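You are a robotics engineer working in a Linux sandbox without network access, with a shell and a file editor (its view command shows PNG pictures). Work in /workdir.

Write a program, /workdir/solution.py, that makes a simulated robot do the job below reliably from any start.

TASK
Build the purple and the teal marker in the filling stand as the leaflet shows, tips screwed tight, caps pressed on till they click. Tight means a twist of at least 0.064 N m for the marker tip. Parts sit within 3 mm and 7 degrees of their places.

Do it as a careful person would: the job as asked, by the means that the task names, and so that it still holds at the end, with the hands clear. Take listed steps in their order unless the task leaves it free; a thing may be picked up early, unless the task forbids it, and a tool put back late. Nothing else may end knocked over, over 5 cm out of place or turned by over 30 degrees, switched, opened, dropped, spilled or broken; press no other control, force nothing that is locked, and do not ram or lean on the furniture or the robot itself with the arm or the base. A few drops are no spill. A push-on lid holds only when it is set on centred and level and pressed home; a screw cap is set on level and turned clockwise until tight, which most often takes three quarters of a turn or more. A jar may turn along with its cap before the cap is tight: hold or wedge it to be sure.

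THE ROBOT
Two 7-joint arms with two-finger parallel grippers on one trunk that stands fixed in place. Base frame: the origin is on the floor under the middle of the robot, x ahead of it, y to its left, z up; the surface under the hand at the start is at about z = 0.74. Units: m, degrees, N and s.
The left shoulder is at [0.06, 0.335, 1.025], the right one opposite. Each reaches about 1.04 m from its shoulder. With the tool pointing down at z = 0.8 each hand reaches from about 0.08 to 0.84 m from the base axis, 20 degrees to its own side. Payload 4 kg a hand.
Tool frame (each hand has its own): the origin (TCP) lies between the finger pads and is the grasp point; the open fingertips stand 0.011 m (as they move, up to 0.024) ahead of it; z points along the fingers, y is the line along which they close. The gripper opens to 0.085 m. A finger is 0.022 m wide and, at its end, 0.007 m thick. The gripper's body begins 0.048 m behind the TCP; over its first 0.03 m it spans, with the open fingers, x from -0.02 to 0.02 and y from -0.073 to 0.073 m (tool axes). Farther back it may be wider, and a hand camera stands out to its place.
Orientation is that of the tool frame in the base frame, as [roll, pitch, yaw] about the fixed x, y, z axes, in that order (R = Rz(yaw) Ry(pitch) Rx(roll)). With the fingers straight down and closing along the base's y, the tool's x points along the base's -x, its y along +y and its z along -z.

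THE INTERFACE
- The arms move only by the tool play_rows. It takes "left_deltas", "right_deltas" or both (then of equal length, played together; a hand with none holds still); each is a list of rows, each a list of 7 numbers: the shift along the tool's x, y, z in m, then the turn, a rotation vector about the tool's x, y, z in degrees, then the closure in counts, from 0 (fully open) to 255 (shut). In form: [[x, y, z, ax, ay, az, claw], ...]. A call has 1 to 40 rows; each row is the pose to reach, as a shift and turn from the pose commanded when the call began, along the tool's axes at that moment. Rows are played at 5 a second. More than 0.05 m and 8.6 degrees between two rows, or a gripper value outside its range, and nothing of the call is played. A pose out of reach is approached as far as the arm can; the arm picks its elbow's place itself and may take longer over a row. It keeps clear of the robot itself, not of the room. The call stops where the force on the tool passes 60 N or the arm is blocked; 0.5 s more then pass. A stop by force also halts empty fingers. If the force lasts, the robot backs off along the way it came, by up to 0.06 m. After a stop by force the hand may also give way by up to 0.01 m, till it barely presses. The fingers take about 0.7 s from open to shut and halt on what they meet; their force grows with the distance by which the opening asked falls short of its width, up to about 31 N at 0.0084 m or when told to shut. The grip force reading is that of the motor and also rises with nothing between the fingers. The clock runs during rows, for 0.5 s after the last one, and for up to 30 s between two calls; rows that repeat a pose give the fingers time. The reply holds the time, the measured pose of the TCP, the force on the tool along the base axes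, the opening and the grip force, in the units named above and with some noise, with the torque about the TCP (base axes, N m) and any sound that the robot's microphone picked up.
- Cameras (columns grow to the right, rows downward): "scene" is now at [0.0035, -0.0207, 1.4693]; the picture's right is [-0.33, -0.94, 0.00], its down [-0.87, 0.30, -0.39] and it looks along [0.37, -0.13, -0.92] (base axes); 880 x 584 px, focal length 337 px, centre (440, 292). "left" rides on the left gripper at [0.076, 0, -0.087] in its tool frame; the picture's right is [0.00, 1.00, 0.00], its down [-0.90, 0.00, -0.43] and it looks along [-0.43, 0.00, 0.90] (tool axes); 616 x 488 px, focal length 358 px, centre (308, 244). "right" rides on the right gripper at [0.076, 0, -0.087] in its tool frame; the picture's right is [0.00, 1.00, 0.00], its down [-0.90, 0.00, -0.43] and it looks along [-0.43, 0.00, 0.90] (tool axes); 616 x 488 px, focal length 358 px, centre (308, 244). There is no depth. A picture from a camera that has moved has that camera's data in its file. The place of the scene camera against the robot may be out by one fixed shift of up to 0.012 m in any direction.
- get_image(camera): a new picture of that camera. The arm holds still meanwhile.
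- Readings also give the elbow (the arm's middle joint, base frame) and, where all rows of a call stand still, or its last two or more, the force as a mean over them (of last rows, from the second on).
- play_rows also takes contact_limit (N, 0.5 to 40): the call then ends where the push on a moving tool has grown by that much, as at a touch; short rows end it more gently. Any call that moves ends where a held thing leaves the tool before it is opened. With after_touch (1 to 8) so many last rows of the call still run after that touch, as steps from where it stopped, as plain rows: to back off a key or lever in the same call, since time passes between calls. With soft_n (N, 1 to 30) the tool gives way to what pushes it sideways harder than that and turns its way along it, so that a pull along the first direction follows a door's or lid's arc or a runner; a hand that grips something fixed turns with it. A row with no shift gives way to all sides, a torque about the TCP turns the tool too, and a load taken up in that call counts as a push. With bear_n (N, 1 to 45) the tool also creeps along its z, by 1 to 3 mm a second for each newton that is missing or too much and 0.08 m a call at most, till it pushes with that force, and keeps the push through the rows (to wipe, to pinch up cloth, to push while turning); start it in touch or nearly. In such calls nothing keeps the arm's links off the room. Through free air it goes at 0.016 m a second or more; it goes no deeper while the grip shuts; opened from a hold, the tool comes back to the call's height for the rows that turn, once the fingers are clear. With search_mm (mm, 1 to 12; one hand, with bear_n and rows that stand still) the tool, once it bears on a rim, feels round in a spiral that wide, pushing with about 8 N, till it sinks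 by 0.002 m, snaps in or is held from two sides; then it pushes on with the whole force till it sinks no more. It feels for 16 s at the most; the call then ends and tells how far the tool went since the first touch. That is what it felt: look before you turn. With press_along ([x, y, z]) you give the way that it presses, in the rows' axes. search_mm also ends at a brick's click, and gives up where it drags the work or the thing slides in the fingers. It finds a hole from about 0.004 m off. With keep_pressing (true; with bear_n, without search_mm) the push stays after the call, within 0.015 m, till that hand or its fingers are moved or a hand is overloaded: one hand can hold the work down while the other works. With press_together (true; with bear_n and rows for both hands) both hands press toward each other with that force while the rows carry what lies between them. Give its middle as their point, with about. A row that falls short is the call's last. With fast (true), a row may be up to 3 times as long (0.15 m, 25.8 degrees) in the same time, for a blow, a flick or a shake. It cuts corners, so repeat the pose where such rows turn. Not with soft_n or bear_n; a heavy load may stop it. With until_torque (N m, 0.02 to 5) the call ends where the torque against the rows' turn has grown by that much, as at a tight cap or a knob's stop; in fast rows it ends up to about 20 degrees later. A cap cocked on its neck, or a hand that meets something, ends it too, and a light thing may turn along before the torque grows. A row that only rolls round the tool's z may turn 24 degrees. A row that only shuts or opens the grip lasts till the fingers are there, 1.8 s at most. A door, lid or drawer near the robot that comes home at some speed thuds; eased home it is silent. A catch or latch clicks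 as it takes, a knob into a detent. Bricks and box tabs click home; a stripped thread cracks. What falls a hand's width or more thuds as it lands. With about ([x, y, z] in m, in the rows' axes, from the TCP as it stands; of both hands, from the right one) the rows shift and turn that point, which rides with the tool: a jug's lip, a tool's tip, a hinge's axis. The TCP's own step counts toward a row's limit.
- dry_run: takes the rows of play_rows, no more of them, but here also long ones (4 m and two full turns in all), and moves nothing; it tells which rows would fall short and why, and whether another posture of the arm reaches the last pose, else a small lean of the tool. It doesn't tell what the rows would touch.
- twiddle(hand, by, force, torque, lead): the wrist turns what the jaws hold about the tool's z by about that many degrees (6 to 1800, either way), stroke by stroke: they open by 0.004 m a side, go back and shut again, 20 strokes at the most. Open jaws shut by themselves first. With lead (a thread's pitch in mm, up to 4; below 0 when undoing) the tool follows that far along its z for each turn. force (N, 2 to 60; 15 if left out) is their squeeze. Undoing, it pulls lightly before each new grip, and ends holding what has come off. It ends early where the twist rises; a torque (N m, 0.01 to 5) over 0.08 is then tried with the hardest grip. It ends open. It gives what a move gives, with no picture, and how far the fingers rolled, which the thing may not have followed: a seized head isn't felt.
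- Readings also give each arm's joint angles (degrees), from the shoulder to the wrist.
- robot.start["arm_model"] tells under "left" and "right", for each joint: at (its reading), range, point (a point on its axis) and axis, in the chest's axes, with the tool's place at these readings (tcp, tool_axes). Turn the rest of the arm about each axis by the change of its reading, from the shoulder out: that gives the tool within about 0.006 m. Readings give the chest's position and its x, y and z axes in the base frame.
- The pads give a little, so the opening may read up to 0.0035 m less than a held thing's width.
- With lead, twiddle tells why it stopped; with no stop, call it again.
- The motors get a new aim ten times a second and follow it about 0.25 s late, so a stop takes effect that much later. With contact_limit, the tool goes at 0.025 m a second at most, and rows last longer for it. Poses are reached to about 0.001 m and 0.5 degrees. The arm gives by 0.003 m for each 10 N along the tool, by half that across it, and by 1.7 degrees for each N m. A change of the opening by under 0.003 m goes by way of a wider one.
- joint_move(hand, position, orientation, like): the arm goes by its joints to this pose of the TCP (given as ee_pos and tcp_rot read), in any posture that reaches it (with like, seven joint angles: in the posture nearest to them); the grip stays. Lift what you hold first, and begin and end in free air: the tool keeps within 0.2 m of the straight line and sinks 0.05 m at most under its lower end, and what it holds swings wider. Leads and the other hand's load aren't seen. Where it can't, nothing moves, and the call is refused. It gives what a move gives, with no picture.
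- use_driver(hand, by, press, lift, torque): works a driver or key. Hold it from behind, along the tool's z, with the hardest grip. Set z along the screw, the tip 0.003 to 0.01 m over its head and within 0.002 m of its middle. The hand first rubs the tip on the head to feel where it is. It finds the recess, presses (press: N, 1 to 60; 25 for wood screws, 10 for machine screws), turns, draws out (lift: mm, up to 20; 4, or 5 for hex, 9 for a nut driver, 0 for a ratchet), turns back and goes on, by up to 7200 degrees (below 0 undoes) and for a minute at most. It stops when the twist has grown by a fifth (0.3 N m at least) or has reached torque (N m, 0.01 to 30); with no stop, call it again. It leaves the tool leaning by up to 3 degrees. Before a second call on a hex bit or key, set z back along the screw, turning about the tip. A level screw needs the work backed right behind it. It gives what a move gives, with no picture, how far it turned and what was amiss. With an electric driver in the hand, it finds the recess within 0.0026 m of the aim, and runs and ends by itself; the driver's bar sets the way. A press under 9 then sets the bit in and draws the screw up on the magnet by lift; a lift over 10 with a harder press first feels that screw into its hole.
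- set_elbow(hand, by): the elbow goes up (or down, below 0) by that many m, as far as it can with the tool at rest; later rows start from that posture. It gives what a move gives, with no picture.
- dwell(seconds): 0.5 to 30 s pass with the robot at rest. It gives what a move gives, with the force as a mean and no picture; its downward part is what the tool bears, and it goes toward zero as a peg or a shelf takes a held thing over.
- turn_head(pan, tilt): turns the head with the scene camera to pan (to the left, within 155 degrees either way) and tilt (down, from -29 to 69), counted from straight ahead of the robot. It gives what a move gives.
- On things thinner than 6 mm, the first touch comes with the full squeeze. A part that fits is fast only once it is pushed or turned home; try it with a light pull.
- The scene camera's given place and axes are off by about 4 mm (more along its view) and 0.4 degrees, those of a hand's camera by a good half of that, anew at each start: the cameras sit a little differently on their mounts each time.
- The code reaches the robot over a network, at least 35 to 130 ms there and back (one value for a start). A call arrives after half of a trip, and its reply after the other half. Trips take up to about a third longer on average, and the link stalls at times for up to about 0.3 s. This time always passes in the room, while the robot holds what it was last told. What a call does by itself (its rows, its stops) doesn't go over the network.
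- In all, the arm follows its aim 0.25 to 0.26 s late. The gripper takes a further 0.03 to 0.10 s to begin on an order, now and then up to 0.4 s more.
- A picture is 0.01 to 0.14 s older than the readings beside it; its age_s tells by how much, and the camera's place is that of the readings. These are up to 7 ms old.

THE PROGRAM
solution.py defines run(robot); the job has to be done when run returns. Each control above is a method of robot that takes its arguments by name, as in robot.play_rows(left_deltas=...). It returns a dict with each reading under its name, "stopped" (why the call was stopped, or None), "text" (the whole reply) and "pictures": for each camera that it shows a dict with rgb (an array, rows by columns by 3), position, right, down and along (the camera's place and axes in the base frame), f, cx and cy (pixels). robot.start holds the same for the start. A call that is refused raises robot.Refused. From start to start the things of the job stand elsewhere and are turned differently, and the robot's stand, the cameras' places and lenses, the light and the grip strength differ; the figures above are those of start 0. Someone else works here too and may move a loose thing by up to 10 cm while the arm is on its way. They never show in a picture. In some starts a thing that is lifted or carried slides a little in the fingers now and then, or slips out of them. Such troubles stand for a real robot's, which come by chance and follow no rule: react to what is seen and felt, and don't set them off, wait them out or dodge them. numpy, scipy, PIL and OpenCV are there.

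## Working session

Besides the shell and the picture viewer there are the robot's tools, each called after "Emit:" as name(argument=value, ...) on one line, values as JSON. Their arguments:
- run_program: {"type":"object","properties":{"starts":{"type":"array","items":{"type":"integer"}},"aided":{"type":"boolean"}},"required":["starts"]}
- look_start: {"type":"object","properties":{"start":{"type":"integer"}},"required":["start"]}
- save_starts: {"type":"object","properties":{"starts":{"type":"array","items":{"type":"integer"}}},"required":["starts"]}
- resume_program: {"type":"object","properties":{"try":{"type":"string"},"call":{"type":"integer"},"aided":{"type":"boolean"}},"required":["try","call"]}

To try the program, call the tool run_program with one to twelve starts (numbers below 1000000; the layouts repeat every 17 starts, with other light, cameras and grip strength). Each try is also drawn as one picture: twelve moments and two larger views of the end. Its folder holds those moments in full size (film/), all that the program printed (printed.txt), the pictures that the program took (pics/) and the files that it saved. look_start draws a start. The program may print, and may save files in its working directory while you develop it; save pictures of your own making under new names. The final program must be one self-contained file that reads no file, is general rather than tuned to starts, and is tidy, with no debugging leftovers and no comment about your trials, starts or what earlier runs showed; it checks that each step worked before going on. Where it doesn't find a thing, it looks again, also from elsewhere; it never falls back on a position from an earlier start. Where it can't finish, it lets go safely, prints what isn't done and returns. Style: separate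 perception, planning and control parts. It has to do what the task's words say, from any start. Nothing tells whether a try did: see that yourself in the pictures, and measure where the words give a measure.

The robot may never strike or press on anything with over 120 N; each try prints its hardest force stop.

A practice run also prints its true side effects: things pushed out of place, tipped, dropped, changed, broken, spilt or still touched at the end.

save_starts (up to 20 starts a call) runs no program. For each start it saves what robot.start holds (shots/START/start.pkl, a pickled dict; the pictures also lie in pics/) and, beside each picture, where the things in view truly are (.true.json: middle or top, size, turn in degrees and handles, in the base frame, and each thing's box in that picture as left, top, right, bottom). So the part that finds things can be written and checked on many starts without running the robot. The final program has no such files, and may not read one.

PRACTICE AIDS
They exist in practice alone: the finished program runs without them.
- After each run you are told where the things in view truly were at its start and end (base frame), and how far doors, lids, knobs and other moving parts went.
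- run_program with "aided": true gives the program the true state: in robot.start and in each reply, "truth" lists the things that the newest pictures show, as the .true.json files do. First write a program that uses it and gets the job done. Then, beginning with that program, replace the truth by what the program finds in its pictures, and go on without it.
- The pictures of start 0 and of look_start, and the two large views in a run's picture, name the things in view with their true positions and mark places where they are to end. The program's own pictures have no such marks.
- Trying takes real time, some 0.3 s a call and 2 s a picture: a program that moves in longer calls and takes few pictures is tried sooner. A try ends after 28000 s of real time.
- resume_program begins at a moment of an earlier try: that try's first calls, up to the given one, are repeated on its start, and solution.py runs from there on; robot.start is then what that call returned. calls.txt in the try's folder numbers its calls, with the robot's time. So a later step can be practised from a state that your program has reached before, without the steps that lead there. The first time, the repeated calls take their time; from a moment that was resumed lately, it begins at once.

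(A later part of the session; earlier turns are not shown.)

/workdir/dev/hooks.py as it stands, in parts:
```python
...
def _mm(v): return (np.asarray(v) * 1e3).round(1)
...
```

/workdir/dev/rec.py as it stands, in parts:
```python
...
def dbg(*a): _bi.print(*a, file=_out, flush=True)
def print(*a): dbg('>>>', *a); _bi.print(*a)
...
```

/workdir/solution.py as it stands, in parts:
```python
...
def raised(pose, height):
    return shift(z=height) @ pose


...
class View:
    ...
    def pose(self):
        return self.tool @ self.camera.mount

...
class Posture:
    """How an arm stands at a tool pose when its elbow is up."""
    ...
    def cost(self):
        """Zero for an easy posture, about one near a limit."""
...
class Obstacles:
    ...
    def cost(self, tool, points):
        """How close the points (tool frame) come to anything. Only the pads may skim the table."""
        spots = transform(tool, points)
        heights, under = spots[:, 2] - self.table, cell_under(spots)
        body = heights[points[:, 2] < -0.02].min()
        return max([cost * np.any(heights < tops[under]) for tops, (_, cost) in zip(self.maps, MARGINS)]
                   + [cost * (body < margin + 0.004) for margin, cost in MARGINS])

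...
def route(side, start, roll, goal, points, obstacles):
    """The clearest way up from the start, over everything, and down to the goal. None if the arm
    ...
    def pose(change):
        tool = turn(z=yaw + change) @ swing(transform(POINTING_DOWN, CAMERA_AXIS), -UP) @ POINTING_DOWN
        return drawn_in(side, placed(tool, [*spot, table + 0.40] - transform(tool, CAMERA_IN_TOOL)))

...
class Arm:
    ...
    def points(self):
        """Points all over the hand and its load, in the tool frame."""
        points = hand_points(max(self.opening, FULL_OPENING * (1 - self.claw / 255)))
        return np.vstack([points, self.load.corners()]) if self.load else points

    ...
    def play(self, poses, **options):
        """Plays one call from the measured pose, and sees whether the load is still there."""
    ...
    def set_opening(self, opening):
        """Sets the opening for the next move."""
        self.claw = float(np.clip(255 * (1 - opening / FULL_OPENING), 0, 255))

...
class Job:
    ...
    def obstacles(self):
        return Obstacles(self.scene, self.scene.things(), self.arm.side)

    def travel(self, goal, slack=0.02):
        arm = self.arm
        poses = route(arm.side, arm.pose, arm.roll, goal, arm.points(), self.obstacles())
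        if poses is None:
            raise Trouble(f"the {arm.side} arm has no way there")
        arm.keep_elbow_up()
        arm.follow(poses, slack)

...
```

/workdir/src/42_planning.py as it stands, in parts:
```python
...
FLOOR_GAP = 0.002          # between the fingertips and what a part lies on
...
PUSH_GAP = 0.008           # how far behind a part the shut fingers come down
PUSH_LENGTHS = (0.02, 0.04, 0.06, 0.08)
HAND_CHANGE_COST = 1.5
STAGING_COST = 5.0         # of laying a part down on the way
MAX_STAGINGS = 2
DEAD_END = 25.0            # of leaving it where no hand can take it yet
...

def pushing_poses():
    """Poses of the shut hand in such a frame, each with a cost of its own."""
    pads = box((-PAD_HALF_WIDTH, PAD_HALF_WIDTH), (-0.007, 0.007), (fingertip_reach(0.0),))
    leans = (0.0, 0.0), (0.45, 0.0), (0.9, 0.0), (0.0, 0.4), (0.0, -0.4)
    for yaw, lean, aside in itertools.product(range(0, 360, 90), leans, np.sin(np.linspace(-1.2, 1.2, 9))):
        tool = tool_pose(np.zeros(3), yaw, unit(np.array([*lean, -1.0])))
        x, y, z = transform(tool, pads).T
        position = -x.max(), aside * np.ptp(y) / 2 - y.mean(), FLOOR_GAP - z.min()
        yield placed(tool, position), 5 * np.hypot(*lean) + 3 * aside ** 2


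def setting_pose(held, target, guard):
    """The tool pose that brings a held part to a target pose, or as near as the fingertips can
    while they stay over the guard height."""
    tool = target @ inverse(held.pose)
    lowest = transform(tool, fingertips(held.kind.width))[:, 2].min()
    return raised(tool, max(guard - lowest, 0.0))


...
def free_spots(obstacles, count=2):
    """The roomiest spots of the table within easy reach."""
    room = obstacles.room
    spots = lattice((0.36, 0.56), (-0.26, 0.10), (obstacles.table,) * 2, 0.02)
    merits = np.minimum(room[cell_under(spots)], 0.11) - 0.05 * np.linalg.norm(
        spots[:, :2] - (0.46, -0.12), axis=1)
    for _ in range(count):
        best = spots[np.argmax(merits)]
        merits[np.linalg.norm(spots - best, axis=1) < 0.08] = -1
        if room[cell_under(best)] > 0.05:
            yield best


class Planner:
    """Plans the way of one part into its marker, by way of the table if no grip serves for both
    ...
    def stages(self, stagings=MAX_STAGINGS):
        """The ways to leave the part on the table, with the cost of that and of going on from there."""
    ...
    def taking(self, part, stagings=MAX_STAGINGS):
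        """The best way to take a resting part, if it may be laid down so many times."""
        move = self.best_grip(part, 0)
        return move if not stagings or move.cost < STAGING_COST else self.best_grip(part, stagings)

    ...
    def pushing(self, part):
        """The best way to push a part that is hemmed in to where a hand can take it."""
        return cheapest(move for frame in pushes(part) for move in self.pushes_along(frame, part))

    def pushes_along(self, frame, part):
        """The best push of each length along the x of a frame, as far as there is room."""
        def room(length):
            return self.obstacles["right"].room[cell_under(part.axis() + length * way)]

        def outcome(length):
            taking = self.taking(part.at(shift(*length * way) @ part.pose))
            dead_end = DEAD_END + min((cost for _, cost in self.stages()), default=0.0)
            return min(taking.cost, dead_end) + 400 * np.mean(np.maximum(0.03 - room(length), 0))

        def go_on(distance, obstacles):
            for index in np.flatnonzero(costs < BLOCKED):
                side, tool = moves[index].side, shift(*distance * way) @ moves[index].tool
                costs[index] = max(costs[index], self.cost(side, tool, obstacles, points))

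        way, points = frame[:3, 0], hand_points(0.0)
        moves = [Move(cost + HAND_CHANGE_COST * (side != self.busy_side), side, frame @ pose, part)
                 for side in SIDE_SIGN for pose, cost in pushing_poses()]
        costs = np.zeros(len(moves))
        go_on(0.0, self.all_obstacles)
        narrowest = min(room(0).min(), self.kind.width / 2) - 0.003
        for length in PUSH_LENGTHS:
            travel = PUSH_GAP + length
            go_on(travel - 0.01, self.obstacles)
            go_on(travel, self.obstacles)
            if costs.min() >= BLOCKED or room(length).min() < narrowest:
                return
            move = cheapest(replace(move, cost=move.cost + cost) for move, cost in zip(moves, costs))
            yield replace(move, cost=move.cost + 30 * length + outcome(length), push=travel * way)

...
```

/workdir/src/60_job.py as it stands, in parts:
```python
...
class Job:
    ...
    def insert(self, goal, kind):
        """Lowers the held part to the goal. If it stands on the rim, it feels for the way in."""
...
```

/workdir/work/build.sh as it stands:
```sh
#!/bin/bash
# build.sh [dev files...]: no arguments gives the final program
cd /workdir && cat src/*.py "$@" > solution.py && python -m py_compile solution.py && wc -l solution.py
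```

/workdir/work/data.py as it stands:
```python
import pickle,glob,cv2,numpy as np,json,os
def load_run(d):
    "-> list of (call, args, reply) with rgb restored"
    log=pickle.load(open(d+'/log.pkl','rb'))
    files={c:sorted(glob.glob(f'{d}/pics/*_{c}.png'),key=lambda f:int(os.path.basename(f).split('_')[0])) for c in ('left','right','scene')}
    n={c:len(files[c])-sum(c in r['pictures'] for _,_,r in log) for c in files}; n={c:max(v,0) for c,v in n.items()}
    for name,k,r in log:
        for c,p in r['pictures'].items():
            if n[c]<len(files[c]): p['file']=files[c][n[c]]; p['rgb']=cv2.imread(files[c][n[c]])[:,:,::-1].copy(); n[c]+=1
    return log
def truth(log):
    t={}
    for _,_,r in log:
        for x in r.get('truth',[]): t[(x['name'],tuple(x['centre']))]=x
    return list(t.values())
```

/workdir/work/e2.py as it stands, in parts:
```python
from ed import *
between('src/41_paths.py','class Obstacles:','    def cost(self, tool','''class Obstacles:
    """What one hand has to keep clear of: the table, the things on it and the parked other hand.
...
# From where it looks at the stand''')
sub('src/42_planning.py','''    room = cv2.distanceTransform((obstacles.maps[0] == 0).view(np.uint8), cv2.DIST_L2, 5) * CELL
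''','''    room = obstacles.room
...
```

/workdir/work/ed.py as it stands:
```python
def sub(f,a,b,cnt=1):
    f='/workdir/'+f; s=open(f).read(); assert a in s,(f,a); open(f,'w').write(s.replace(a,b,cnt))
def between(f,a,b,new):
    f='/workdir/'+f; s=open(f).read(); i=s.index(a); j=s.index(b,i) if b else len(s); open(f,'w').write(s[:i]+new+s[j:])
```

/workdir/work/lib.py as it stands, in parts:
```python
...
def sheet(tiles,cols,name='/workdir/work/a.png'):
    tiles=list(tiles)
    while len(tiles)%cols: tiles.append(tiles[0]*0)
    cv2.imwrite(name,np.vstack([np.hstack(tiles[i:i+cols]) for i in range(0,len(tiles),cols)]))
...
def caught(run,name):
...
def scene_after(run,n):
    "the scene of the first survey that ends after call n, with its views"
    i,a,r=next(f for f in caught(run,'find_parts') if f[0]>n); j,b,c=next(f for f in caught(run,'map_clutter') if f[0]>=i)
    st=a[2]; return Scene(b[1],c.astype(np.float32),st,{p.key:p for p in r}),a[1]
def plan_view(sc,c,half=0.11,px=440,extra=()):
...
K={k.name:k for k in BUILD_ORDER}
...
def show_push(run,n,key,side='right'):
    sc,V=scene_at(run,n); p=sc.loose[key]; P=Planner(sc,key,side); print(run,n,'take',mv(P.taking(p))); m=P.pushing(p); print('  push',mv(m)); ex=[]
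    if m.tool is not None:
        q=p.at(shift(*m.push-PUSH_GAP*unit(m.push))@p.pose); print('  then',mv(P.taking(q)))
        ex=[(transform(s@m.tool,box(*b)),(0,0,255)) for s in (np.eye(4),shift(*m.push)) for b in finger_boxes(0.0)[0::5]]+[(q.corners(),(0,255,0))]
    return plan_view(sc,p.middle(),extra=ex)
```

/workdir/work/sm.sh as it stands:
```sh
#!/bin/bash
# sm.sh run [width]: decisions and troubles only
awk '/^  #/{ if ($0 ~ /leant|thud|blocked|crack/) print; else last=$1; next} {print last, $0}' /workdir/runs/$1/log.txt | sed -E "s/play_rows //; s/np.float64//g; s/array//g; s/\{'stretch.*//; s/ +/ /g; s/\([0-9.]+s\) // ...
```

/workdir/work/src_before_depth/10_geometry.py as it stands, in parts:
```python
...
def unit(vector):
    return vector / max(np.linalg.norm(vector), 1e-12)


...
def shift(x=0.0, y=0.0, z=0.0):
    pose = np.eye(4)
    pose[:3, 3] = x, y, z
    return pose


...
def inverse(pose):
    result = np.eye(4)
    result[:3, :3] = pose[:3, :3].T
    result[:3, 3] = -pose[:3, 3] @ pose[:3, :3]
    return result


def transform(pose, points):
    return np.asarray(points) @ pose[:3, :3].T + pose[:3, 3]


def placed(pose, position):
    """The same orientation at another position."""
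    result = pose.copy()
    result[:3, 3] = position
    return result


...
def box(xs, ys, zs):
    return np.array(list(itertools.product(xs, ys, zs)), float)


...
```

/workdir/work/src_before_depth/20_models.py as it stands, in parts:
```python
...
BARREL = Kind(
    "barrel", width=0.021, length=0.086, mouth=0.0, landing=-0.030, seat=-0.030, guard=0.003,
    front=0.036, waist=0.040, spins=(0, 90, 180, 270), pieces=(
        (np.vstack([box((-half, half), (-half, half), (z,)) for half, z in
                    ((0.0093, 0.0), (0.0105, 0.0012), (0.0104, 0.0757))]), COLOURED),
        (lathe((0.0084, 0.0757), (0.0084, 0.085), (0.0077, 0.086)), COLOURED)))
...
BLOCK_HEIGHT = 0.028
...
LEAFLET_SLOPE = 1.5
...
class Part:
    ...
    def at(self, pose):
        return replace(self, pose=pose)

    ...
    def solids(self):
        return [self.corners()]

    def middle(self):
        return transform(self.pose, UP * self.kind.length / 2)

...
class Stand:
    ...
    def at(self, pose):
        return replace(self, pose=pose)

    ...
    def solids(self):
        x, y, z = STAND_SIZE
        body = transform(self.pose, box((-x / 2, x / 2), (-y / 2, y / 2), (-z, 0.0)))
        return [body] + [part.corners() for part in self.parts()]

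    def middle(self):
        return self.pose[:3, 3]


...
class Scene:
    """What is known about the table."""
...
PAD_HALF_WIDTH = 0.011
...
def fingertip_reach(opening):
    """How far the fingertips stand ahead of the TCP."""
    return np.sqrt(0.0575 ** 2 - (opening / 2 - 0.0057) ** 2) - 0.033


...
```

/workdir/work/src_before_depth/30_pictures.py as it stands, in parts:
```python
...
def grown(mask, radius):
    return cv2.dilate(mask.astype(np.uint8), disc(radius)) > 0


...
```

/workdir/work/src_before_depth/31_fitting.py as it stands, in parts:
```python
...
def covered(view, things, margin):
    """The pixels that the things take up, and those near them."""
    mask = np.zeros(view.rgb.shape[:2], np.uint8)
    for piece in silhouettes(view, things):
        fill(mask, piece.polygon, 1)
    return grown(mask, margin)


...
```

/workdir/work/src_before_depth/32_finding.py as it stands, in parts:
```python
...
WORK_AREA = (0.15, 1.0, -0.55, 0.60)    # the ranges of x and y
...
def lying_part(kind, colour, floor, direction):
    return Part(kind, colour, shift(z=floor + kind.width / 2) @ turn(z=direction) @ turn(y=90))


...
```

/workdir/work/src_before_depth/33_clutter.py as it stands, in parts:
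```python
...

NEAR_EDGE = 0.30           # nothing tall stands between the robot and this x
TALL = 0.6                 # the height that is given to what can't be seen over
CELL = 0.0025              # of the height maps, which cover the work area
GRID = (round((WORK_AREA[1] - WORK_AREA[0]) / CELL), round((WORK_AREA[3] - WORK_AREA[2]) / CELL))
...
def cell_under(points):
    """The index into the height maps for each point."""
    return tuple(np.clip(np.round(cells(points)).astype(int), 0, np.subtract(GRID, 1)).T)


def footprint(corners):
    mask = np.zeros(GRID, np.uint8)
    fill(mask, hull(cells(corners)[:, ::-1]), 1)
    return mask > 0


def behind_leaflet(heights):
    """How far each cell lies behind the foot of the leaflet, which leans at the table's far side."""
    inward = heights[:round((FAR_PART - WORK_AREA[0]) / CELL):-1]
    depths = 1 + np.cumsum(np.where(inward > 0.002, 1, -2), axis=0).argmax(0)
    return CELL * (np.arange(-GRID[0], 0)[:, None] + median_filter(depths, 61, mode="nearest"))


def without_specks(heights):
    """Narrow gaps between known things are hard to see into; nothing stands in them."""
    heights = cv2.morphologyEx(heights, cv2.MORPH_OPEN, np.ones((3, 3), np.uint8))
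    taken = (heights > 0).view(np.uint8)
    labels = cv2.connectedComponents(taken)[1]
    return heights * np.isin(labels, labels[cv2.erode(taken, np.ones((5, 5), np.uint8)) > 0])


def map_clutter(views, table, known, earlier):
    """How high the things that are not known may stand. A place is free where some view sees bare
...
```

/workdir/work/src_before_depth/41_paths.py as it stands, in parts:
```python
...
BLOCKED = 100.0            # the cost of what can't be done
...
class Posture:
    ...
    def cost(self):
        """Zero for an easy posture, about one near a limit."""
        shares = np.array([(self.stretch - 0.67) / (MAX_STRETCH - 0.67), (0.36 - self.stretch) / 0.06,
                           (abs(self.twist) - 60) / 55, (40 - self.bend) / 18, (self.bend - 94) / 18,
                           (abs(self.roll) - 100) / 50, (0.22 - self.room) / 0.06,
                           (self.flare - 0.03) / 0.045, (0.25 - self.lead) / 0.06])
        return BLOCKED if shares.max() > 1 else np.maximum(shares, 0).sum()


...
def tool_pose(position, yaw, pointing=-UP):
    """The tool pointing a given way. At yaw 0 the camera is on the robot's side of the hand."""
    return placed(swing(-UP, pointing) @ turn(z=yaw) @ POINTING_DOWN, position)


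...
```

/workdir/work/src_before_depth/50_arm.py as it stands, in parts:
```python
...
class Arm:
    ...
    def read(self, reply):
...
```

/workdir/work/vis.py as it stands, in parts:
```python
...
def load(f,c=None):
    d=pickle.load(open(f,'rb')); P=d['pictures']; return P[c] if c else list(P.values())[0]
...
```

```bash
cd /workdir && cp src/33_clutter.py work/old_clutter.py && python - <<'EOF'
import sys; sys.path.insert(0,'/workdir/work')
from ed import *
between('src/33_clutter.py','def map_clutter',None,'''def map_clutter(views, table, known, earlier):
    """How high the things that are not known may stand. A place is free where some view sees bare
    table through it, or low wooden things below it. What no view clears counts as tall, and what
    none shows is as an earlier map has it."""
    def plan_of(view, mask, level):
        lens = np.array([[view.focal, 0, view.centre[0]], [0, view.focal, view.centre[1]], [0, 0, 1]])
        plane = np.array([[0, CELL, WORK_AREA[0]], [CELL, 0, WORK_AREA[2]],
                          [0, 0, table + level], [0, 0, 1]])
        return cv2.warpPerspective(mask.view(np.uint8), lens @ (inverse(view.pose) @ plane)[:3],
                                   GRID[::-1], flags=cv2.INTER_NEAREST | cv2.WARP_INVERSE_MAP)

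    def count(masks, level):
        """For each cell, how many views show it, at a level, within their mask."""
        return sum(plan_of(view, mask, level) for view, mask in zip(views, masks))

    bare, wood = np.array([view.table for view in views]), np.array([view.wood for view in views])
    unhidden = [~(view.fingers | covered(view, known, 4)) for view in views]
    heights, mirrors = np.full(GRID, TALL, np.float32), np.zeros(GRID, np.float32)
    for level in np.arange(0.15, -0.001, -0.005):
        free = count(bare if level < BLOCK_HEIGHT else bare | wood, level) > 0
        heights[free] = level
        if level < 0.05:
            # The sides of a shiny thing mirror the table, so only its top fails to clear.
            mirrors[~free & (count(unhidden, level) > 1) & (mirrors == 0)] = level + 0.005
    heights = np.minimum(heights, np.where(count(unhidden, 0.0) > 0, TALL, earlier))
    behind = behind_leaflet(heights)
    heights = np.maximum(heights, mirrors * (behind < -0.035))
    heights[behind >= 0] = 0.005 + LEAFLET_SLOPE * behind[behind >= 0]
    before_table = heights[:round((NEAR_EDGE - WORK_AREA[0]) / CELL)]
    np.minimum(before_table, 0.05, out=before_table)
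    # What is left uncleared right beside the known things is their own blur, unless it is wood.
    wooden = count(wood, BLOCK_HEIGHT - 0.003) > 0.7 * count([~view.fingers for view in views], 0.0)
    for corners in (corners for thing in known for corners in thing.solids()):
        beside = grown(footprint(corners), 3)
        heights[beside] = np.minimum(heights, BLOCK_HEIGHT * wooden)[beside]
    return without_specks(heights)
''')
EOF
cat > work/t60.py <<'EOF'
import sys,time; sys.path.insert(0,'/workdir/work')
from lib import *
new=map_clutter
G=dict(globals()); exec(open('/workdir/work/old_clutter.py').read(),G); old=G['map_clutter']
tiles=[]
for run,n in [('033_start1013',222),('033_start1013',168),('033_start1015',9999),('032_start7',9999)]:
    j,b,c=[f for f in caught(run,'map_clutter') if f[0]<=n][-1]
    for f in (old,new):
        t=time.time(); sc=Scene(b[1],f(*b[:3],np.float32(b[3])),b[2][0],{p.key:p for p in b[2][1:]}); print(run,j,len(b[0]),'%.1fs'%(time.time()-t))
        tiles.append(plan_view(sc,np.array([0.48,0.0]),half=0.36,px=400))
sheet(tiles,4)
EOF
python work/t60.py
```

```text
033_start1013 222 8 0.3s
033_start1013 222 8 0.2s
033_start1013 168 6 0.2s
033_start1013 168 6 0.1s
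033_start1015 342 6 0.2s
033_start1015 342 6 0.1s
032_start7 797 10 0.3s
032_start7 797 10 0.2s
```

View /workdir/work/a.png

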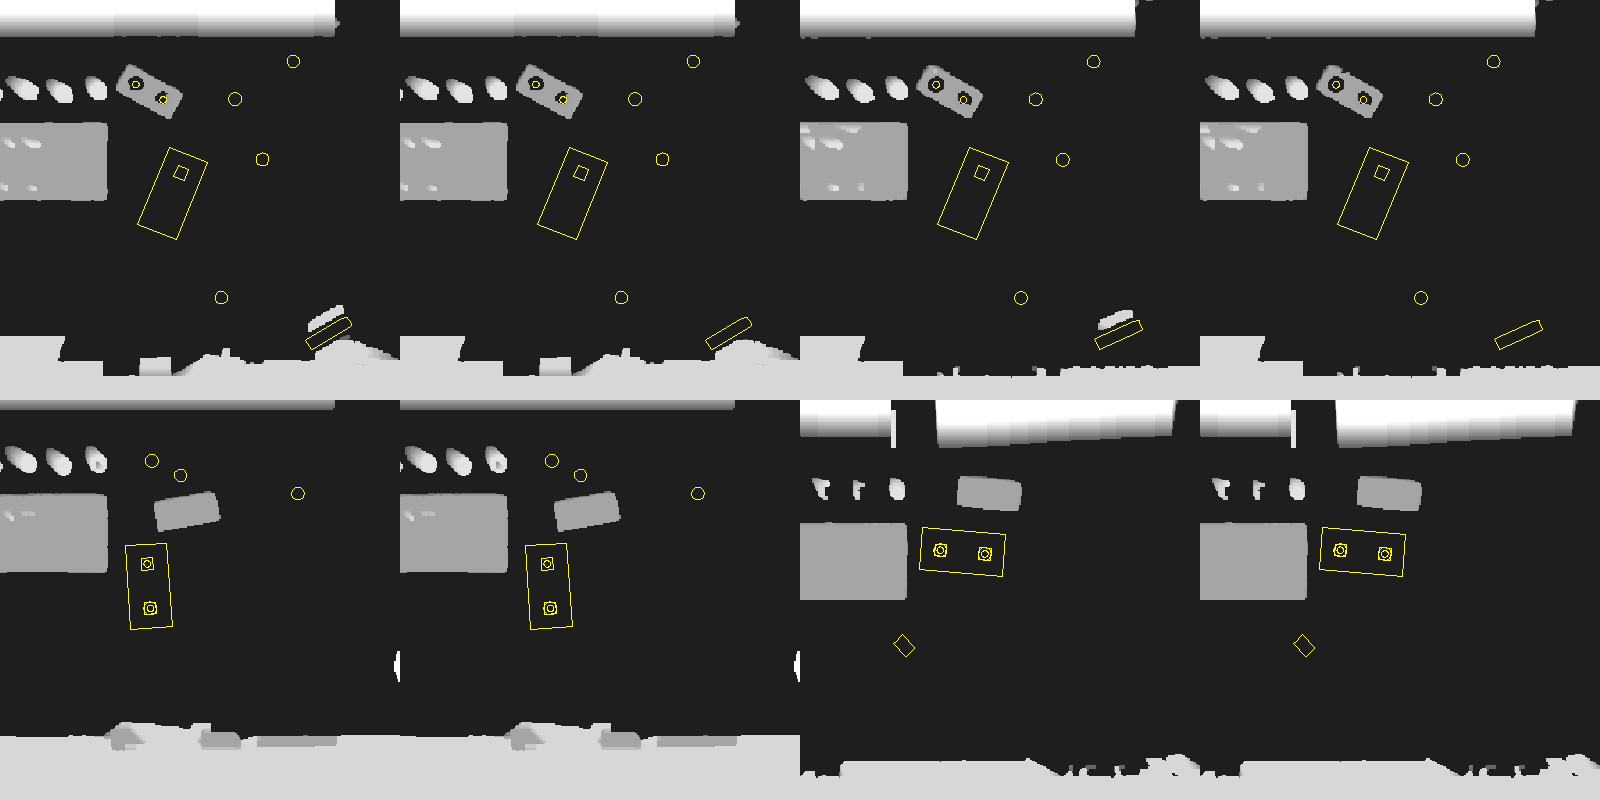

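```bash
cd /workdir && python - <<'EOF'
import sys; sys.path.insert(0,'/workdir/work')
from ed import *
sub('src/33_clutter.py','''    before_table = heights[:round((NEAR_EDGE - WORK_AREA[0]) / CELL)]
    np.minimum(before_table, 0.05, out=before_table)
''','''    near = slice(round((NEAR_EDGE - WORK_AREA[0]) / CELL))
    heights[near] = np.minimum(heights, np.minimum(earlier, 0.05))[near]
''')
sub('src/33_clutter.py','NEAR_EDGE = 0.30           # nothing tall stands between the robot and this x','NEAR_EDGE = 0.30           # nothing tall stands between the robot and this x, nor is put there')
sub('src/41_paths.py','(0.36 - self.stretch) / 0.06,','(0.36 - self.stretch) / 0.08,')
between('src/42_planning.py','def pushing_poses','def setting_pose','''def pushing_poses(height):
    """Poses of the shut hand in such a frame, each with a cost of its own. Where the fingers point
    backward, they reach over a part of this height."""
    pads = box((-PAD_HALF_WIDTH, PAD_HALF_WIDTH), (-0.007, 0.007), (fingertip_reach(0.0),))
    leans = (0.0, 0.0), (0.45, 0.0), (0.9, 0.0), (0.0, 0.4), (0.0, -0.4), (-0.3, 0.0), (-0.6, 0.0)
    for yaw, lean, aside in itertools.product(range(0, 360, 90), leans, np.sin(np.linspace(-1.2, 1.2, 9))):
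        tool = tool_pose(np.zeros(3), yaw, unit(np.array([*lean, -1.0])))
        x, y, z = transform(tool, pads).T
        position = (min(lean[0], 0.0) * height - x.max(), aside * np.ptp(y) / 2 - y.mean(),
                    FLOOR_GAP - z.min())
        yield placed(tool, position), 5 * np.hypot(*lean) + 3 * aside ** 2


''')
sub('src/42_planning.py','for pose, cost in pushing_poses()]','for pose, cost in pushing_poses(np.ptp(part.corners()[:, 2]))]')
sub('src/42_planning.py','''            dead_end = DEAD_END + min((cost for _, cost in self.stages()), default=0.0)
''','''            dead_end = (DEAD_END + min((cost for _, cost in self.stages()), default=0.0)
                        - 40 * length * way[:2] @ unit(EASY_SPOT - part.middle()[:2]))
''')
sub('src/42_planning.py','''    merits = np.minimum(room[cell_under(spots)], 0.11) - 0.05 * np.linalg.norm(
        spots[:, :2] - (0.46, -0.12), axis=1)
''','''    merits = (np.minimum(room[cell_under(spots)], 0.11)
              - 0.05 * np.linalg.norm(spots[:, :2] - EASY_SPOT, axis=1))
''')
sub('src/42_planning.py','HAND_CHANGE_COST = 1.5\n','EASY_SPOT = np.array([0.46, -0.12])    # where the hands reach a part from all sides\nHAND_CHANGE_COST = 1.5\n')
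EOF
cat > work/t61.py <<'EOF'
import sys,time; sys.path.insert(0,'/workdir/work')
from lib import *
key=(BARREL,'purple')
tiles=[]
for n in (168,222):
    t=time.time(); tiles.append(show_push('033_start1013',n,key)); print(time.time()-t)
sheet(tiles,2)
EOF
python work/t61.py
```

```text
033_start1013 168 take none
  push cost 18.9 right tool [ 204.1 -152.8  766.6] yaw -26 tilt 22 play 16 push [ 25.1 -12.5   0. ]
  then cost 13.8 right tool [ 263.2 -236.6  767.8] yaw 114 tilt 35 play 16 push None
7.658743619918823
033_start1013 222 take cost 14.4 right tool [ 249.6 -245.3  767.8] yaw 120 tilt 35 play 16 push None
  push cost 18.6 right tool [ 268.7 -289.9  768.1] yaw 170 tilt 22 play 16 push [ 4.8 27.6  0. ]
  then cost 13.2 right tool [ 253.  -225.6  767.8] yaw 120 tilt 35 play 16 push None
7.382344484329224
```

```bash
cd /workdir && cat > work/t62.py <<'EOF'
import sys,time; sys.path.insert(0,'/workdir/work')
from lib import *
sc,V=scene_after('033_start1013',0)
sc.clutter=np.zeros(GRID,np.float32); sc.clutter[:round((0.18-WORK_AREA[0])/CELL)]=0.05
kind=K[sys.argv[1]]; key=(kind,'purple'); sc.loose={}
P0=Planner(sc,key,'right'); P0.stages()
ys=np.arange(-0.05,-0.42,-0.06)
print(kind.name,'per heading 0,60..300: pushes needed, X = no way; columns',ys)
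for x in (0.30,0.26,0.22):
    row=''
    for y in ys:
        for way in range(0,360,60):
            p=lying_part(*key,sc.table,way+10); p=p.at(shift(*(np.array([x,y,0])-p.middle())[:2])@p.pose); out='X'
            for n in range(4):
                if P0.taking(p).cost<BLOCKED: out=str(n) if n else '.'; break
                sc.loose={key:p}; P=Planner(sc,key,'right'); P.known_stages,P.onward_costs=P0.known_stages,P0.onward_costs
                m=P.pushing(p)
                if m.cost>=BLOCKED: break
                p=p.at(shift(*m.push-PUSH_GAP*unit(m.push))@p.pose)
            row+=out
        row+=' '
    print('%.2f'%x,row,flush=True)
EOF
(timeout 560 python work/t62.py barrel > work/o1.txt &  timeout 560 python work/t62.py cap > work/o2.txt; wait); cat work/o1.txt work/o2.txt
```

```text
barrel per heading 0,60..300: pushes needed, X = no way; columns [-0.05 -0.11 -0.17 -0.23 -0.29 -0.35 -0.41]
0.30 ...... ...... ...... ...... ...... ..1... ..1..2 
0.26 ...... ...... ...... ...... ...... ..1..1 ..2.12 
0.22 ...... ...... ..1... ..1... ..1..1 ..2.32 .XX.XX 
cap per heading 0,60..300: pushes needed, X = no way; columns [-0.05 -0.11 -0.17 -0.23 -0.29 -0.35 -0.41]
0.30 ...... ...... ...... ...... ...... ..1..1 ..2..2 
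0.26 ...... ...... ...... ..1... ..1..1 ..1.11 ..3.13 
0.22 ....1. ..1.1. ..1.1. ..1.1. ..2.11 .1X122 .3XXXX 
```

```bash
cd /workdir && work/build.sh dev/rec.py dev/hooks.py
```

```text
2436 solution.py
```

Emit:
run_program(starts=[1013], aided=true)

```text
start 1013: the program ran to its end; ended at 809 s after 414 calls; force stops 0; side effects: none; picture: runs/034_start1013/film.png
truly, at the start (base frame, m): filling stand middle [0.492, 0.05, 0.759], turned -22.0 degrees; marker barrel middle [0.51, -0.049, 0.751], turned -83.0 degrees; ink cartridge middle [0.661, 0.067, 0.79], turned -119.0 degrees; marker barrel middle [0.64, -0.141, 0.751], turned -66.0 degrees; ink cartridge middle [0.688, 0.116, 0.79], turned -119.0 degrees; marker tip middle [0.554, -0.112, 0.767], turned 46.0 degrees; marker cap middle [0.305, -0.037, 0.756], turned -105.0 degrees; marker tip middle [0.662, -0.062, 0.767], turned -129.0 degrees; marker cap middle [0.731, -0.167, 0.756], turned 119.0 degrees; communion board middle [0.55, 0.295, 0.752], turned -90.0 degrees; communion cup middle [0.68, 0.185, 0.759], turned -90.0 degrees; communion cup middle [0.675, 0.25, 0.759], turned -90.0 degrees; cartridge block middle [0.675, 0.092, 0.754], turned -119.0 degrees; communion cup middle [0.68, 0.315, 0.759], turned -90.0 degrees
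truly, at the end (base frame, m): filling stand middle [0.492, 0.05, 0.759], turned -24.0 degrees; marker barrel middle [0.456, 0.066, 0.791], turned 154.0 degrees; marker barrel middle [0.529, 0.034, 0.791], turned -115.0 degrees; marker tip middle [0.456, 0.066, 0.852], turned 35.0 degrees; marker cap middle [0.456, 0.066, 0.869], turned 171.0 degrees; marker tip middle [0.529, 0.034, 0.852], turned 146.0 degrees; marker cap middle [0.529, 0.034, 0.869], turned 95.0 degrees; communion board middle [0.55, 0.295, 0.752], turned -90.0 degrees; flask cap middle [0.515, 0.485, 0.748], turned 90.0 degrees
purple barrel: it slipped out of the fingers
Both markers are built.
```

```bash
cd /workdir && work/sm.sh 034_start1013 200 | grep -A22 "slipped" | head -40
```

```text
#107 >>> purple barrel: it slipped out of the fingers
#108 == survey purple barrel
#126 * find_stand [492.6 49.9 777.7] -22.2
#126 * find_parts teal cap [730 -168 756] | purple barrel [408 -127 750] lying -46 | purple cap [305 -37 756] | purple cartridge [662 67 790] | teal tip [662 -63 767] | purple tip [554 -112 767] | tea
#126 == take cost 11.2 right purple barrel tool [409.7 -129.4 768.3] yaw 134 tilt 20 lean 70 spin None lying True 
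#129 * track_resting [408.1 -127.1 750.2] moved [0.6 0.1 0. ] 0.1 TRUE-EST [-0.1 0.1 -0.2] tilt 90/90
#131 * track_resting [408. -127.1 750.2] moved [-0.1 0. 0. ] 0.1 TRUE-EST [0. 0.1 -0.2] tilt 90/90
#133 * track_resting [407.9 -127. 750.2] moved [-0.1 0. 0. ] 0.0 TRUE-EST [0.1 0. -0.2] tilt 90/90
#136 == lay cost 11.0 right purple barrel tool [450.9 -216.4 768.6] yaw -90 tilt 20 lean 70 spin None lying True 
#140 * track_held foot [-37.7 -0. 33.2] moved [-0. -0. 0.1] [0. -0.1 0.1] TRUE-EST [-0.2 0.4 -0.5] tilt 90/90
#144 == take cost 5.0 left purple barrel tool [450.9 -202. 766.6] yaw 90 tilt 45 lean -45 spin None lying True 
#166 * calibrate True [492.5 50. 777.7] [74.2 -0.8 -83.8] 0.3
#173 * track_resting [452.2 -219. 750.2] moved [1.3 1. 0. ] 0.2 TRUE-EST [-0.2 0. 0.8] tilt 90/90
#175 * track_resting [452.1 -219.2 750.2] moved [-0.1 -0.1 0. ] 0.1 TRUE-EST [-0.1 0.2 0.8] tilt 90/90
#177 * track_resting [452.2 -219.7 750.2] moved [0.1 -0.5 0. ] 0.1 TRUE-EST [-0.2 0.7 0.8] tilt 90/90
#181 == seat cost 0.0 left purple barrel tool [461.7 80.4 808.2] yaw -112 tilt 45 lean -45 spin 270 
#186 * track_held foot [30.7 0. 55.3] moved [-0.3 0. 0.8] [0. -0.2 0. ] TRUE-EST [0.1 0.1 -1. ] tilt 0/0
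#186 * fit_marker [0. -1. 0.] 0.81 seat [455.7 64.5] [167] [249]
#188 * track_held foot [30.3 -0.1 55.8] moved [-0.4 -0.1 0.4] [0. -0.2 -0.1] TRUE-EST [0.9 -0.6 -1.6] tilt 0/0
#188 * fit_marker [0. -0.2 0. ] 0.09 seat [455.8 64.4] [159 105] [249 191]
#189 -- insert goal [462.6 80.5 808.7] off [0.2 0.3 33. ]
#190 -- inserted off [-0.8 -0.5 1.3]
#192 == inspect purple barrel
```

```bash
cd /workdir && cat > dev/scatter.py <<'EOF'

# ---- development only: practise the recovery by letting go of parts at awkward places ----
_scattered = set(); _take0 = Job.take; _srng = []
ZONES = dict(near=((0.24, 0.31), (-0.36, 0.25)), right=((0.32, 0.75), (-0.40, -0.30)), far=((0.72, 0.80), (-0.33, 0.10)), left=((0.32, 0.66), (0.13, 0.28)))
def _take(self, move):
    _take0(self, move); arm = self.arm; key = arm.load.key
    if not _srng: _srng.append(np.random.default_rng(int(abs(arm.pose[:3, 3].sum()) * 1e4) + SCATTER_SEED))
    rng = _srng[0]
    if key in _scattered: return
    _scattered.add(key)
    if rng.uniform() > SCATTER_SHARE: return
    zone = rng.choice(SCATTER_ZONES); (x0, x1), (y0, y1) = ZONES[zone]; obs, pts = self.obstacles(), arm.points()
    for _ in range(400):
        spot = np.array([rng.uniform(x0, x1), rng.uniform(y0, y1), 0.0])
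        tool = tool_pose(spot, rng.uniform(0, 360), unit(np.array([*rng.uniform(-0.7, 0.7, 2), -1.0])))
        held = arm.load.at(tool @ arm.load.pose)
        tool = shift(*(spot - held.middle())[:2], self.scene.table + rng.uniform(0.008, 0.05) - held.corners()[:, 2].min()) @ tool
        around = transform(shift(*spot), box((-0.05, 0.0), (-0.03, 0.03), (0.0,)))
        if zone == 'near' and self.scene.clutter[cell_under(around)].max() > 0: continue
        if max(Posture.at(arm.side, p).cost() for p in (tool, raised(tool, 0.1))) < 3 and obs.cost(tool, pts) < 1 and route(arm.side, arm.pose, arm.roll, tool, pts, obs): break
    else: return dbg('-- no scatter pose', zone)
    self.travel(tool)
    dbg('-- DROP', zone, arm.load, _mm(arm.load.at(arm.pose @ arm.load.pose).middle()))
    arm.set_opening(arm.opening + 0.015); arm.play([arm.pose] * 3)
Job.take = _take
SCATTER_SEED = 1; SCATTER_SHARE = 0.75; SCATTER_ZONES = ['near', 'near', 'near', 'right', 'far', 'left']
MAX_TROUBLES = 3
EOF
work/build.sh dev/rec.py dev/hooks.py dev/scatter.py
```

```text
2463 solution.py
```

Emit:
run_program(starts=[0,3,7,10,13,15], aided=true)

```text
start 0: the program ran to its end; ended at 653 s after 445 calls; force stops 3, the hardest at 60 N; side effects: none; picture: runs/035_start0/film.png
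truly, at the start (base frame, m): filling stand middle [0.428, 0.077, 0.759], turned 178.0 degrees; marker barrel middle [0.472, -0.019, 0.751], turned -82.0 degrees; ink cartridge middle [0.66, -0.006, 0.79], turned -69.0 degrees; marker barrel middle [0.54, -0.123, 0.751], turned -102.0 degrees; ink cartridge middle [0.64, 0.047, 0.79], turned -69.0 degrees; marker tip middle [0.696, -0.086, 0.767], turned -105.0 degrees; marker cap middle [0.619, -0.081, 0.756], turned -79.0 degrees; marker tip middle [0.731, 0.063, 0.767], turned 117.0 degrees; marker cap middle [0.641, -0.256, 0.756], turned 163.0 degrees; communion board middle [0.55, 0.295, 0.752], turned -90.0 degrees; communion cup middle [0.68, 0.185, 0.759], turned -90.0 degrees; communion cup middle [0.675, 0.25, 0.759], turned -90.0 degrees; cartridge block middle [0.65, 0.02, 0.754], turned -69.0 degrees; communion cup middle [0.68, 0.315, 0.759], turned -90.0 degrees; communion cup middle [0.675, 0.38, 0.759], turned -90.0 degrees; brass cross middle [0.69, 0.445, 0.792], turned -90.0 degrees
truly, at the end (base frame, m): filling stand middle [0.428, 0.077, 0.759], turned 178.0 degrees; marker barrel middle [0.471, -0.403, 0.751], turned -98.0 degrees; ink cartridge middle [0.66, -0.006, 0.79], turned -69.0 degrees; marker barrel middle [0.388, 0.078, 0.791], turned 88.0 degrees; ink cartridge middle [0.64, 0.047, 0.79], turned -69.0 degrees; marker tip middle [0.696, -0.086, 0.767], turned -105.0 degrees; marker cap middle [0.619, -0.081, 0.756], turned -79.0 degrees; marker tip middle [0.731, 0.063, 0.767], turned 117.0 degrees; marker cap middle [0.641, -0.256, 0.756], turned 163.0 degrees; communion board middle [0.55, 0.295, 0.752], turned -90.0 degrees; flask cap middle [0.515, 0.485, 0.748],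 turned 90.0 degrees
teal barrel: it slipped out of the fingers
purple barrel: it slipped out of the fingers
purple barrel: the right arm stopped short (stopped in row 3 (right hand): the force on the tool passed its limit at 60 N (the readings are from after the stop); the commanded pose is now the measured one)
purple barrel: the right arm stopped short (stopped in row 3 (right hand): the force on the tool passed its limit at 60 N (the readings are from after the stop); the commanded pose is now the measured one)
purple barrel: the right arm stopped short (stopped in row 6 (right hand): the force on the tool passed its limit at 60 N (the readings are from after the stop); the commanded pose is now the measured one)
purple barrel: the right arm stopped short (None)
purple barrel: the right arm stopped short (None)
teal cartridge: the right arm stopped short (None)
teal cartridge: the right arm stopped short (None)
teal cartridge: the right arm stopped short (None)
teal cartridge: the right arm stopped short (None)
teal cartridge: the right arm stopped short (None)
teal cartridge: the right arm stopped short (None)
Not done: purple barrel, purple cartridge, teal cartridge, purple tip, teal tip, purple cap, teal cap.

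start 3: the program ran to its end; ended at 1591 s after 852 calls; force stops 0; side effects: none; picture: runs/035_start3/film.png
truly, at the start (base frame, m): filling stand middle [0.516, 0.06, 0.759], turned -58.0 degrees; marker barrel middle [0.635, -0.074, 0.751], turned -83.0 degrees; ink cartridge middle [0.686, 0.054, 0.79], turned -69.0 degrees; marker barrel middle [0.609, -0.159, 0.751], turned -123.0 degrees; ink cartridge middle [0.666, 0.106, 0.79], turned -69.0 degrees; marker tip middle [0.449, -0.096, 0.767], turned -88.0 degrees; marker cap middle [0.765, -0.093, 0.756], turned 100.0 degrees; marker tip middle [0.56, -0.067, 0.767], turned 158.0 degrees; marker cap middle [0.659, -0.251, 0.756], turned 55.0 degrees; communion board middle [0.6, 0.295, 0.752], turned -90.0 degrees; cartridge block middle [0.676, 0.08, 0.754], turned -69.0 degrees; communion cup middle [0.725, 0.25, 0.759], turned -90.0 degrees; communion cup middle [0.73, 0.185, 0.759], turned -90.0 degrees; communion cup middle [0.73, 0.315, 0.759], turned -90.0 degrees; communion cup middle [0.725, 0.38, 0.759], turned -90.0 degrees; flask cap middle [0.565, 0.485, 0.748], turned 90.0 degrees
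truly, at the end (base frame, m): filling stand middle [0.516, 0.06, 0.759], turned -58.0 degrees; marker barrel middle [0.495, 0.094, 0.791], turned -59.0 degrees; ink cartridge middle [0.496, 0.095, 0.804], turned 154.0 degrees; marker barrel middle [0.538, 0.027, 0.791], turned 121.0 degrees; marker tip middle [0.495, 0.094, 0.852], turned 78.0 degrees; marker cap middle [0.495, 0.094, 0.869], turned 48.0 degrees; marker tip middle [0.538, 0.027, 0.852], turned -74.0 degrees; marker cap middle [0.538, 0.027, 0.869], turned -102.0 degrees; flask cap middle [0.565, 0.485, 0.748], turned 90.0 degrees; communion board middle [0.6, 0.295, 0.752], turned -90.0 degrees
teal barrel: it slipped out of the fingers
teal barrel: it slipped out of the fingers
purple barrel: it slipped out of the fingers
purple cartridge: it slipped out of the fingers
teal tip: it slipped out of the fingers
teal tip: it is not where it was
teal cap: it slipped out of the fingers
purple cap: it slipped out of the fingers
Both markers are built.

start 7: the program ran to its end; ended at 1493 s after 787 calls; force stops 0; side effects: none; picture: runs/035_start7/film.png
truly, at the start (base frame, m): filling stand middle [0.567, 0.068, 0.759], turned -94.0 degrees; marker barrel middle [0.442, 0.0, 0.751], turned -56.0 degrees; ink cartridge middle [0.667, -0.007, 0.79], turned -97.0 degrees; marker barrel middle [0.502, -0.156, 0.751], turned -106.0 degrees; ink cartridge middle [0.674, 0.049, 0.79], turned -97.0 degrees; marker tip middle [0.592, -0.196, 0.767], turned -39.0 degrees; marker cap middle [0.47, 0.102, 0.756], turned 18.0 degrees; marker tip middle [0.587, -0.069, 0.767], turned -84.0 degrees; marker cap middle [0.413, -0.131, 0.756], turned -24.0 degrees; communion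 board middle [0.55, 0.295, 0.752], turned -90.0 degrees; communion cup middle [0.675, 0.25, 0.759], turned -90.0 degrees; communion cup middle [0.68, 0.315, 0.759], turned -90.0 degrees; communion cup middle [0.68, 0.185, 0.759], turned -90.0 degrees; communion cup middle [0.675, 0.38, 0.759], turned -90.0 degrees; flask cap middle [0.515, 0.485, 0.748], turned 90.0 degrees; juice flask middle [0.605, 0.485, 0.779], turned -90.0 degrees
truly, at the end (base frame, m): filling stand middle [0.567, 0.069, 0.759], turned -94.0 degrees; marker barrel middle [0.57, 0.108, 0.791], turned -4.0 degrees; ink cartridge middle [0.57, 0.108, 0.804], turned 127.0 degrees; marker barrel middle [0.564, 0.029, 0.791], turned -96.0 degrees; ink cartridge middle [0.564, 0.029, 0.804], turned 81.0 degrees; marker tip middle [0.57, 0.108, 0.852], turned -111.0 degrees; marker cap middle [0.57, 0.108, 0.869], turned 131.0 degrees; marker tip middle [0.564, 0.029, 0.852], turned -124.0 degrees; marker cap middle [0.564, 0.029, 0.869], turned 55.0 degrees; communion board middle [0.55, 0.295, 0.752], turned -90.0 degrees; flask cap middle [0.515, 0.485, 0.748], turned 90.0 degrees
purple barrel: it slipped out of the fingers
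teal barrel: it slipped out of the fingers
purple cartridge: it slipped out of the fingers
teal cartridge: it slipped out of the fingers
teal tip: it slipped out of the fingers
purple tip: it slipped out of the fingers
purple cap: it slipped out of the fingers
teal cap: it slipped out of the fingers
Both markers are built.

start 10: the program ran to its end; ended at 1582 s after 842 calls; force stops 0; side effects: none; picture: runs/035_start10/film.png
truly, at the start (base frame, m): filling stand middle [0.492, 0.05, 0.759], turned -22.0 degrees; marker barrel middle [0.51, -0.049, 0.751], turned -83.0 degrees; ink cartridge middle [0.661, 0.067, 0.79], turned -119.0 degrees; marker barrel middle [0.64, -0.141, 0.751], turned -66.0 degrees; ink cartridge middle [0.688, 0.116, 0.79], turned -119.0 degrees; marker tip middle [0.554, -0.112, 0.767], turned 46.0 degrees; marker cap middle [0.305, -0.037, 0.756], turned -105.0 degrees; marker tip middle [0.662, -0.062, 0.767], turned -129.0 degrees; marker cap middle [0.731, -0.167, 0.756], turned 119.0 degrees; communion board middle [0.55, 0.295, 0.752], turned -90.0 degrees; communion cup middle [0.68, 0.185, 0.759], turned -90.0 degrees; communion cup middle [0.675, 0.25, 0.759], turned -90.0 degrees; cartridge block middle [0.675, 0.092, 0.754], turned -119.0 degrees; communion cup middle [0.68, 0.315, 0.759], turned -90.0 degrees; communion cup middle [0.675, 0.38, 0.759], turned -90.0 degrees; brass cross middle [0.69, 0.445, 0.792], turned -90.0 degrees
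truly, at the end (base frame, m): filling stand middle [0.492, 0.05, 0.759], turned -22.0 degrees; marker barrel middle [0.455, 0.065, 0.791], turned 157.0 degrees; marker barrel middle [0.53, 0.035, 0.791], turned -113.0 degrees; ink cartridge middle [0.529, 0.035, 0.804], turned 1.0 degrees; marker tip middle [0.455, 0.065, 0.852], turned 52.0 degrees; marker cap middle [0.455, 0.065, 0.869], turned -22.0 degrees; marker tip middle [0.53, 0.035, 0.852], turned -129.0 degrees; marker cap middle [0.53, 0.035, 0.869], turned 111.0 degrees; communion board middle [0.55, 0.295, 0.752], turned -90.0 degrees; flask cap middle [0.515, 0.485, 0.748], turned 90.0 degrees
teal barrel: it is not where it was
purple barrel: it slipped out of the fingers
purple cartridge: it slipped out of the fingers
teal cartridge: it slipped out of the fingers
teal tip: it slipped out of the fingers
purple cap: it slipped out of the fingers
Both markers are built.

start 13: the program ran to its end; ended at 507 s after 345 calls; force stops 0; side effects: none; picture: runs/035_start13/film.png
truly, at the start (base frame, m): filling stand middle [0.633, -0.271, 0.759], turned 139.0 degrees; marker barrel middle [0.676, -0.009, 0.751], turned -99.0 degrees; ink cartridge middle [0.652, 0.068, 0.79], turned -91.0 degrees; marker barrel middle [0.614, -0.157, 0.751], turned -97.0 degrees; ink cartridge middle [0.652, 0.124, 0.79], turned -91.0 degrees; marker tip middle [0.546, 0.044, 0.767], turned 95.0 degrees; marker cap middle [0.546, -0.019, 0.756], turned 3.0 degrees; marker tip middle [0.64, -0.076, 0.767], turned -60.0 degrees; marker cap middle [0.587, 0.013, 0.756], turned 98.0 degrees; communion board middle [0.6, 0.295, 0.752], turned -90.0 degrees; cartridge block middle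 [0.652, 0.096, 0.754], turned -91.0 degrees; communion cup middle [0.73, 0.185, 0.759], turned -90.0 degrees; communion cup middle [0.725, 0.25, 0.759], turned -90.0 degrees; communion cup middle [0.73, 0.315, 0.759], turned -90.0 degrees; communion cup middle [0.725, 0.38, 0.759], turned -90.0 degrees; flask cap middle [0.565, 0.485, 0.748], turned 90.0 degrees
truly, at the end (base frame, m): filling stand middle [0.633, -0.271, 0.759], turned 139.0 degrees; marker barrel middle [0.676, -0.009, 0.751], turned -99.0 degrees; ink cartridge middle [0.652, 0.068, 0.79], turned -91.0 degrees; marker barrel middle [0.489, 0.269, 0.75], turned -143.0 degrees; ink cartridge middle [0.652, 0.124, 0.79], turned -91.0 degrees; marker tip middle [0.546, 0.044, 0.767], turned 95.0 degrees; marker cap middle [0.546, -0.019, 0.756], turned 3.0 degrees; marker tip middle [0.64, -0.076, 0.767], turned -60.0 degrees; marker cap middle [0.587, 0.013, 0.756], turned 98.0 degrees; communion board middle [0.6, 0.295, 0.752], turned -90.0 degrees
teal barrel: it slipped out of the fingers
teal barrel: the left arm has no way there
teal barrel: the left arm has no way there
purple barrel: the left arm has no way there
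purple barrel: the left arm has no way there
purple barrel: the left arm has no way there
teal barrel: the left arm has no way there
teal barrel: the left arm has no way there
teal barrel: the left arm has no way there
purple barrel: the left arm has no way there
purple barrel: the left arm has no way there
purple barrel: the left arm has no way there
Not done: purple barrel, teal barrel, purple cartridge, teal cartridge, purple tip, teal tip, purple cap, teal cap.

start 15: the program ran to its end; ended at 1578 s after 863 calls; force stops 0; side effects: none; picture: runs/035_start15/film.png
truly, at the start (base frame, m): filling stand middle [0.435, 0.052, 0.759], turned -91.0 degrees; marker barrel middle [0.512, -0.082, 0.751], turned -95.0 degrees; ink cartridge middle [0.6, 0.032, 0.79], turned -99.0 degrees; marker barrel middle [0.632, -0.06, 0.751], turned -81.0 degrees; ink cartridge middle [0.609, 0.087, 0.79], turned -99.0 degrees; marker tip middle [0.642, -0.145, 0.767], turned -174.0 degrees; marker cap middle [0.63, -0.189, 0.756], turned 23.0 degrees; marker tip middle [0.508, -0.14, 0.767], turned -148.0 degrees; marker cap middle [0.55, -0.198, 0.756], turned -81.0 degrees; communion board middle [0.55, 0.295, 0.752], turned -90.0 degrees; communion cup middle [0.68, 0.185, 0.759], turned -90.0 degrees; cartridge block middle [0.605, 0.06, 0.754], turned -99.0 degrees; communion cup middle [0.675, 0.25, 0.759], turned -90.0 degrees; communion cup middle [0.68, 0.315, 0.759], turned -90.0 degrees; communion cup middle [0.675, 0.38, 0.759], turned -90.0 degrees; brass cross middle [0.69, 0.445, 0.792], turned -90.0 degrees
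truly, at the end (base frame, m): filling stand middle [0.435, 0.052, 0.759], turned -91.0 degrees; marker barrel middle [0.436, 0.092, 0.791], turned 178.0 degrees; marker barrel middle [0.435, 0.012, 0.791], turned -92.0 degrees; marker tip middle [0.436, 0.092, 0.852], turned 143.0 degrees; marker cap middle [0.436, 0.092, 0.869], turned 102.0 degrees; marker tip middle [0.435, 0.012, 0.852], turned 109.0 degrees; marker cap middle [0.435, 0.012, 0.869], turned -46.0 degrees; communion board middle [0.55, 0.295, 0.752], turned -90.0 degrees; flask cap middle [0.515, 0.485, 0.748], turned 90.0 degrees
teal barrel: it slipped out of the fingers
purple cartridge: it slipped out of the fingers
teal cartridge: it slipped out of the fingers
purple tip: it slipped out of the fingers
teal tip: it slipped out of the fingers
teal cap: it slipped out of the fingers
purple cap: it slipped out of the fingers
Both markers are built.
```

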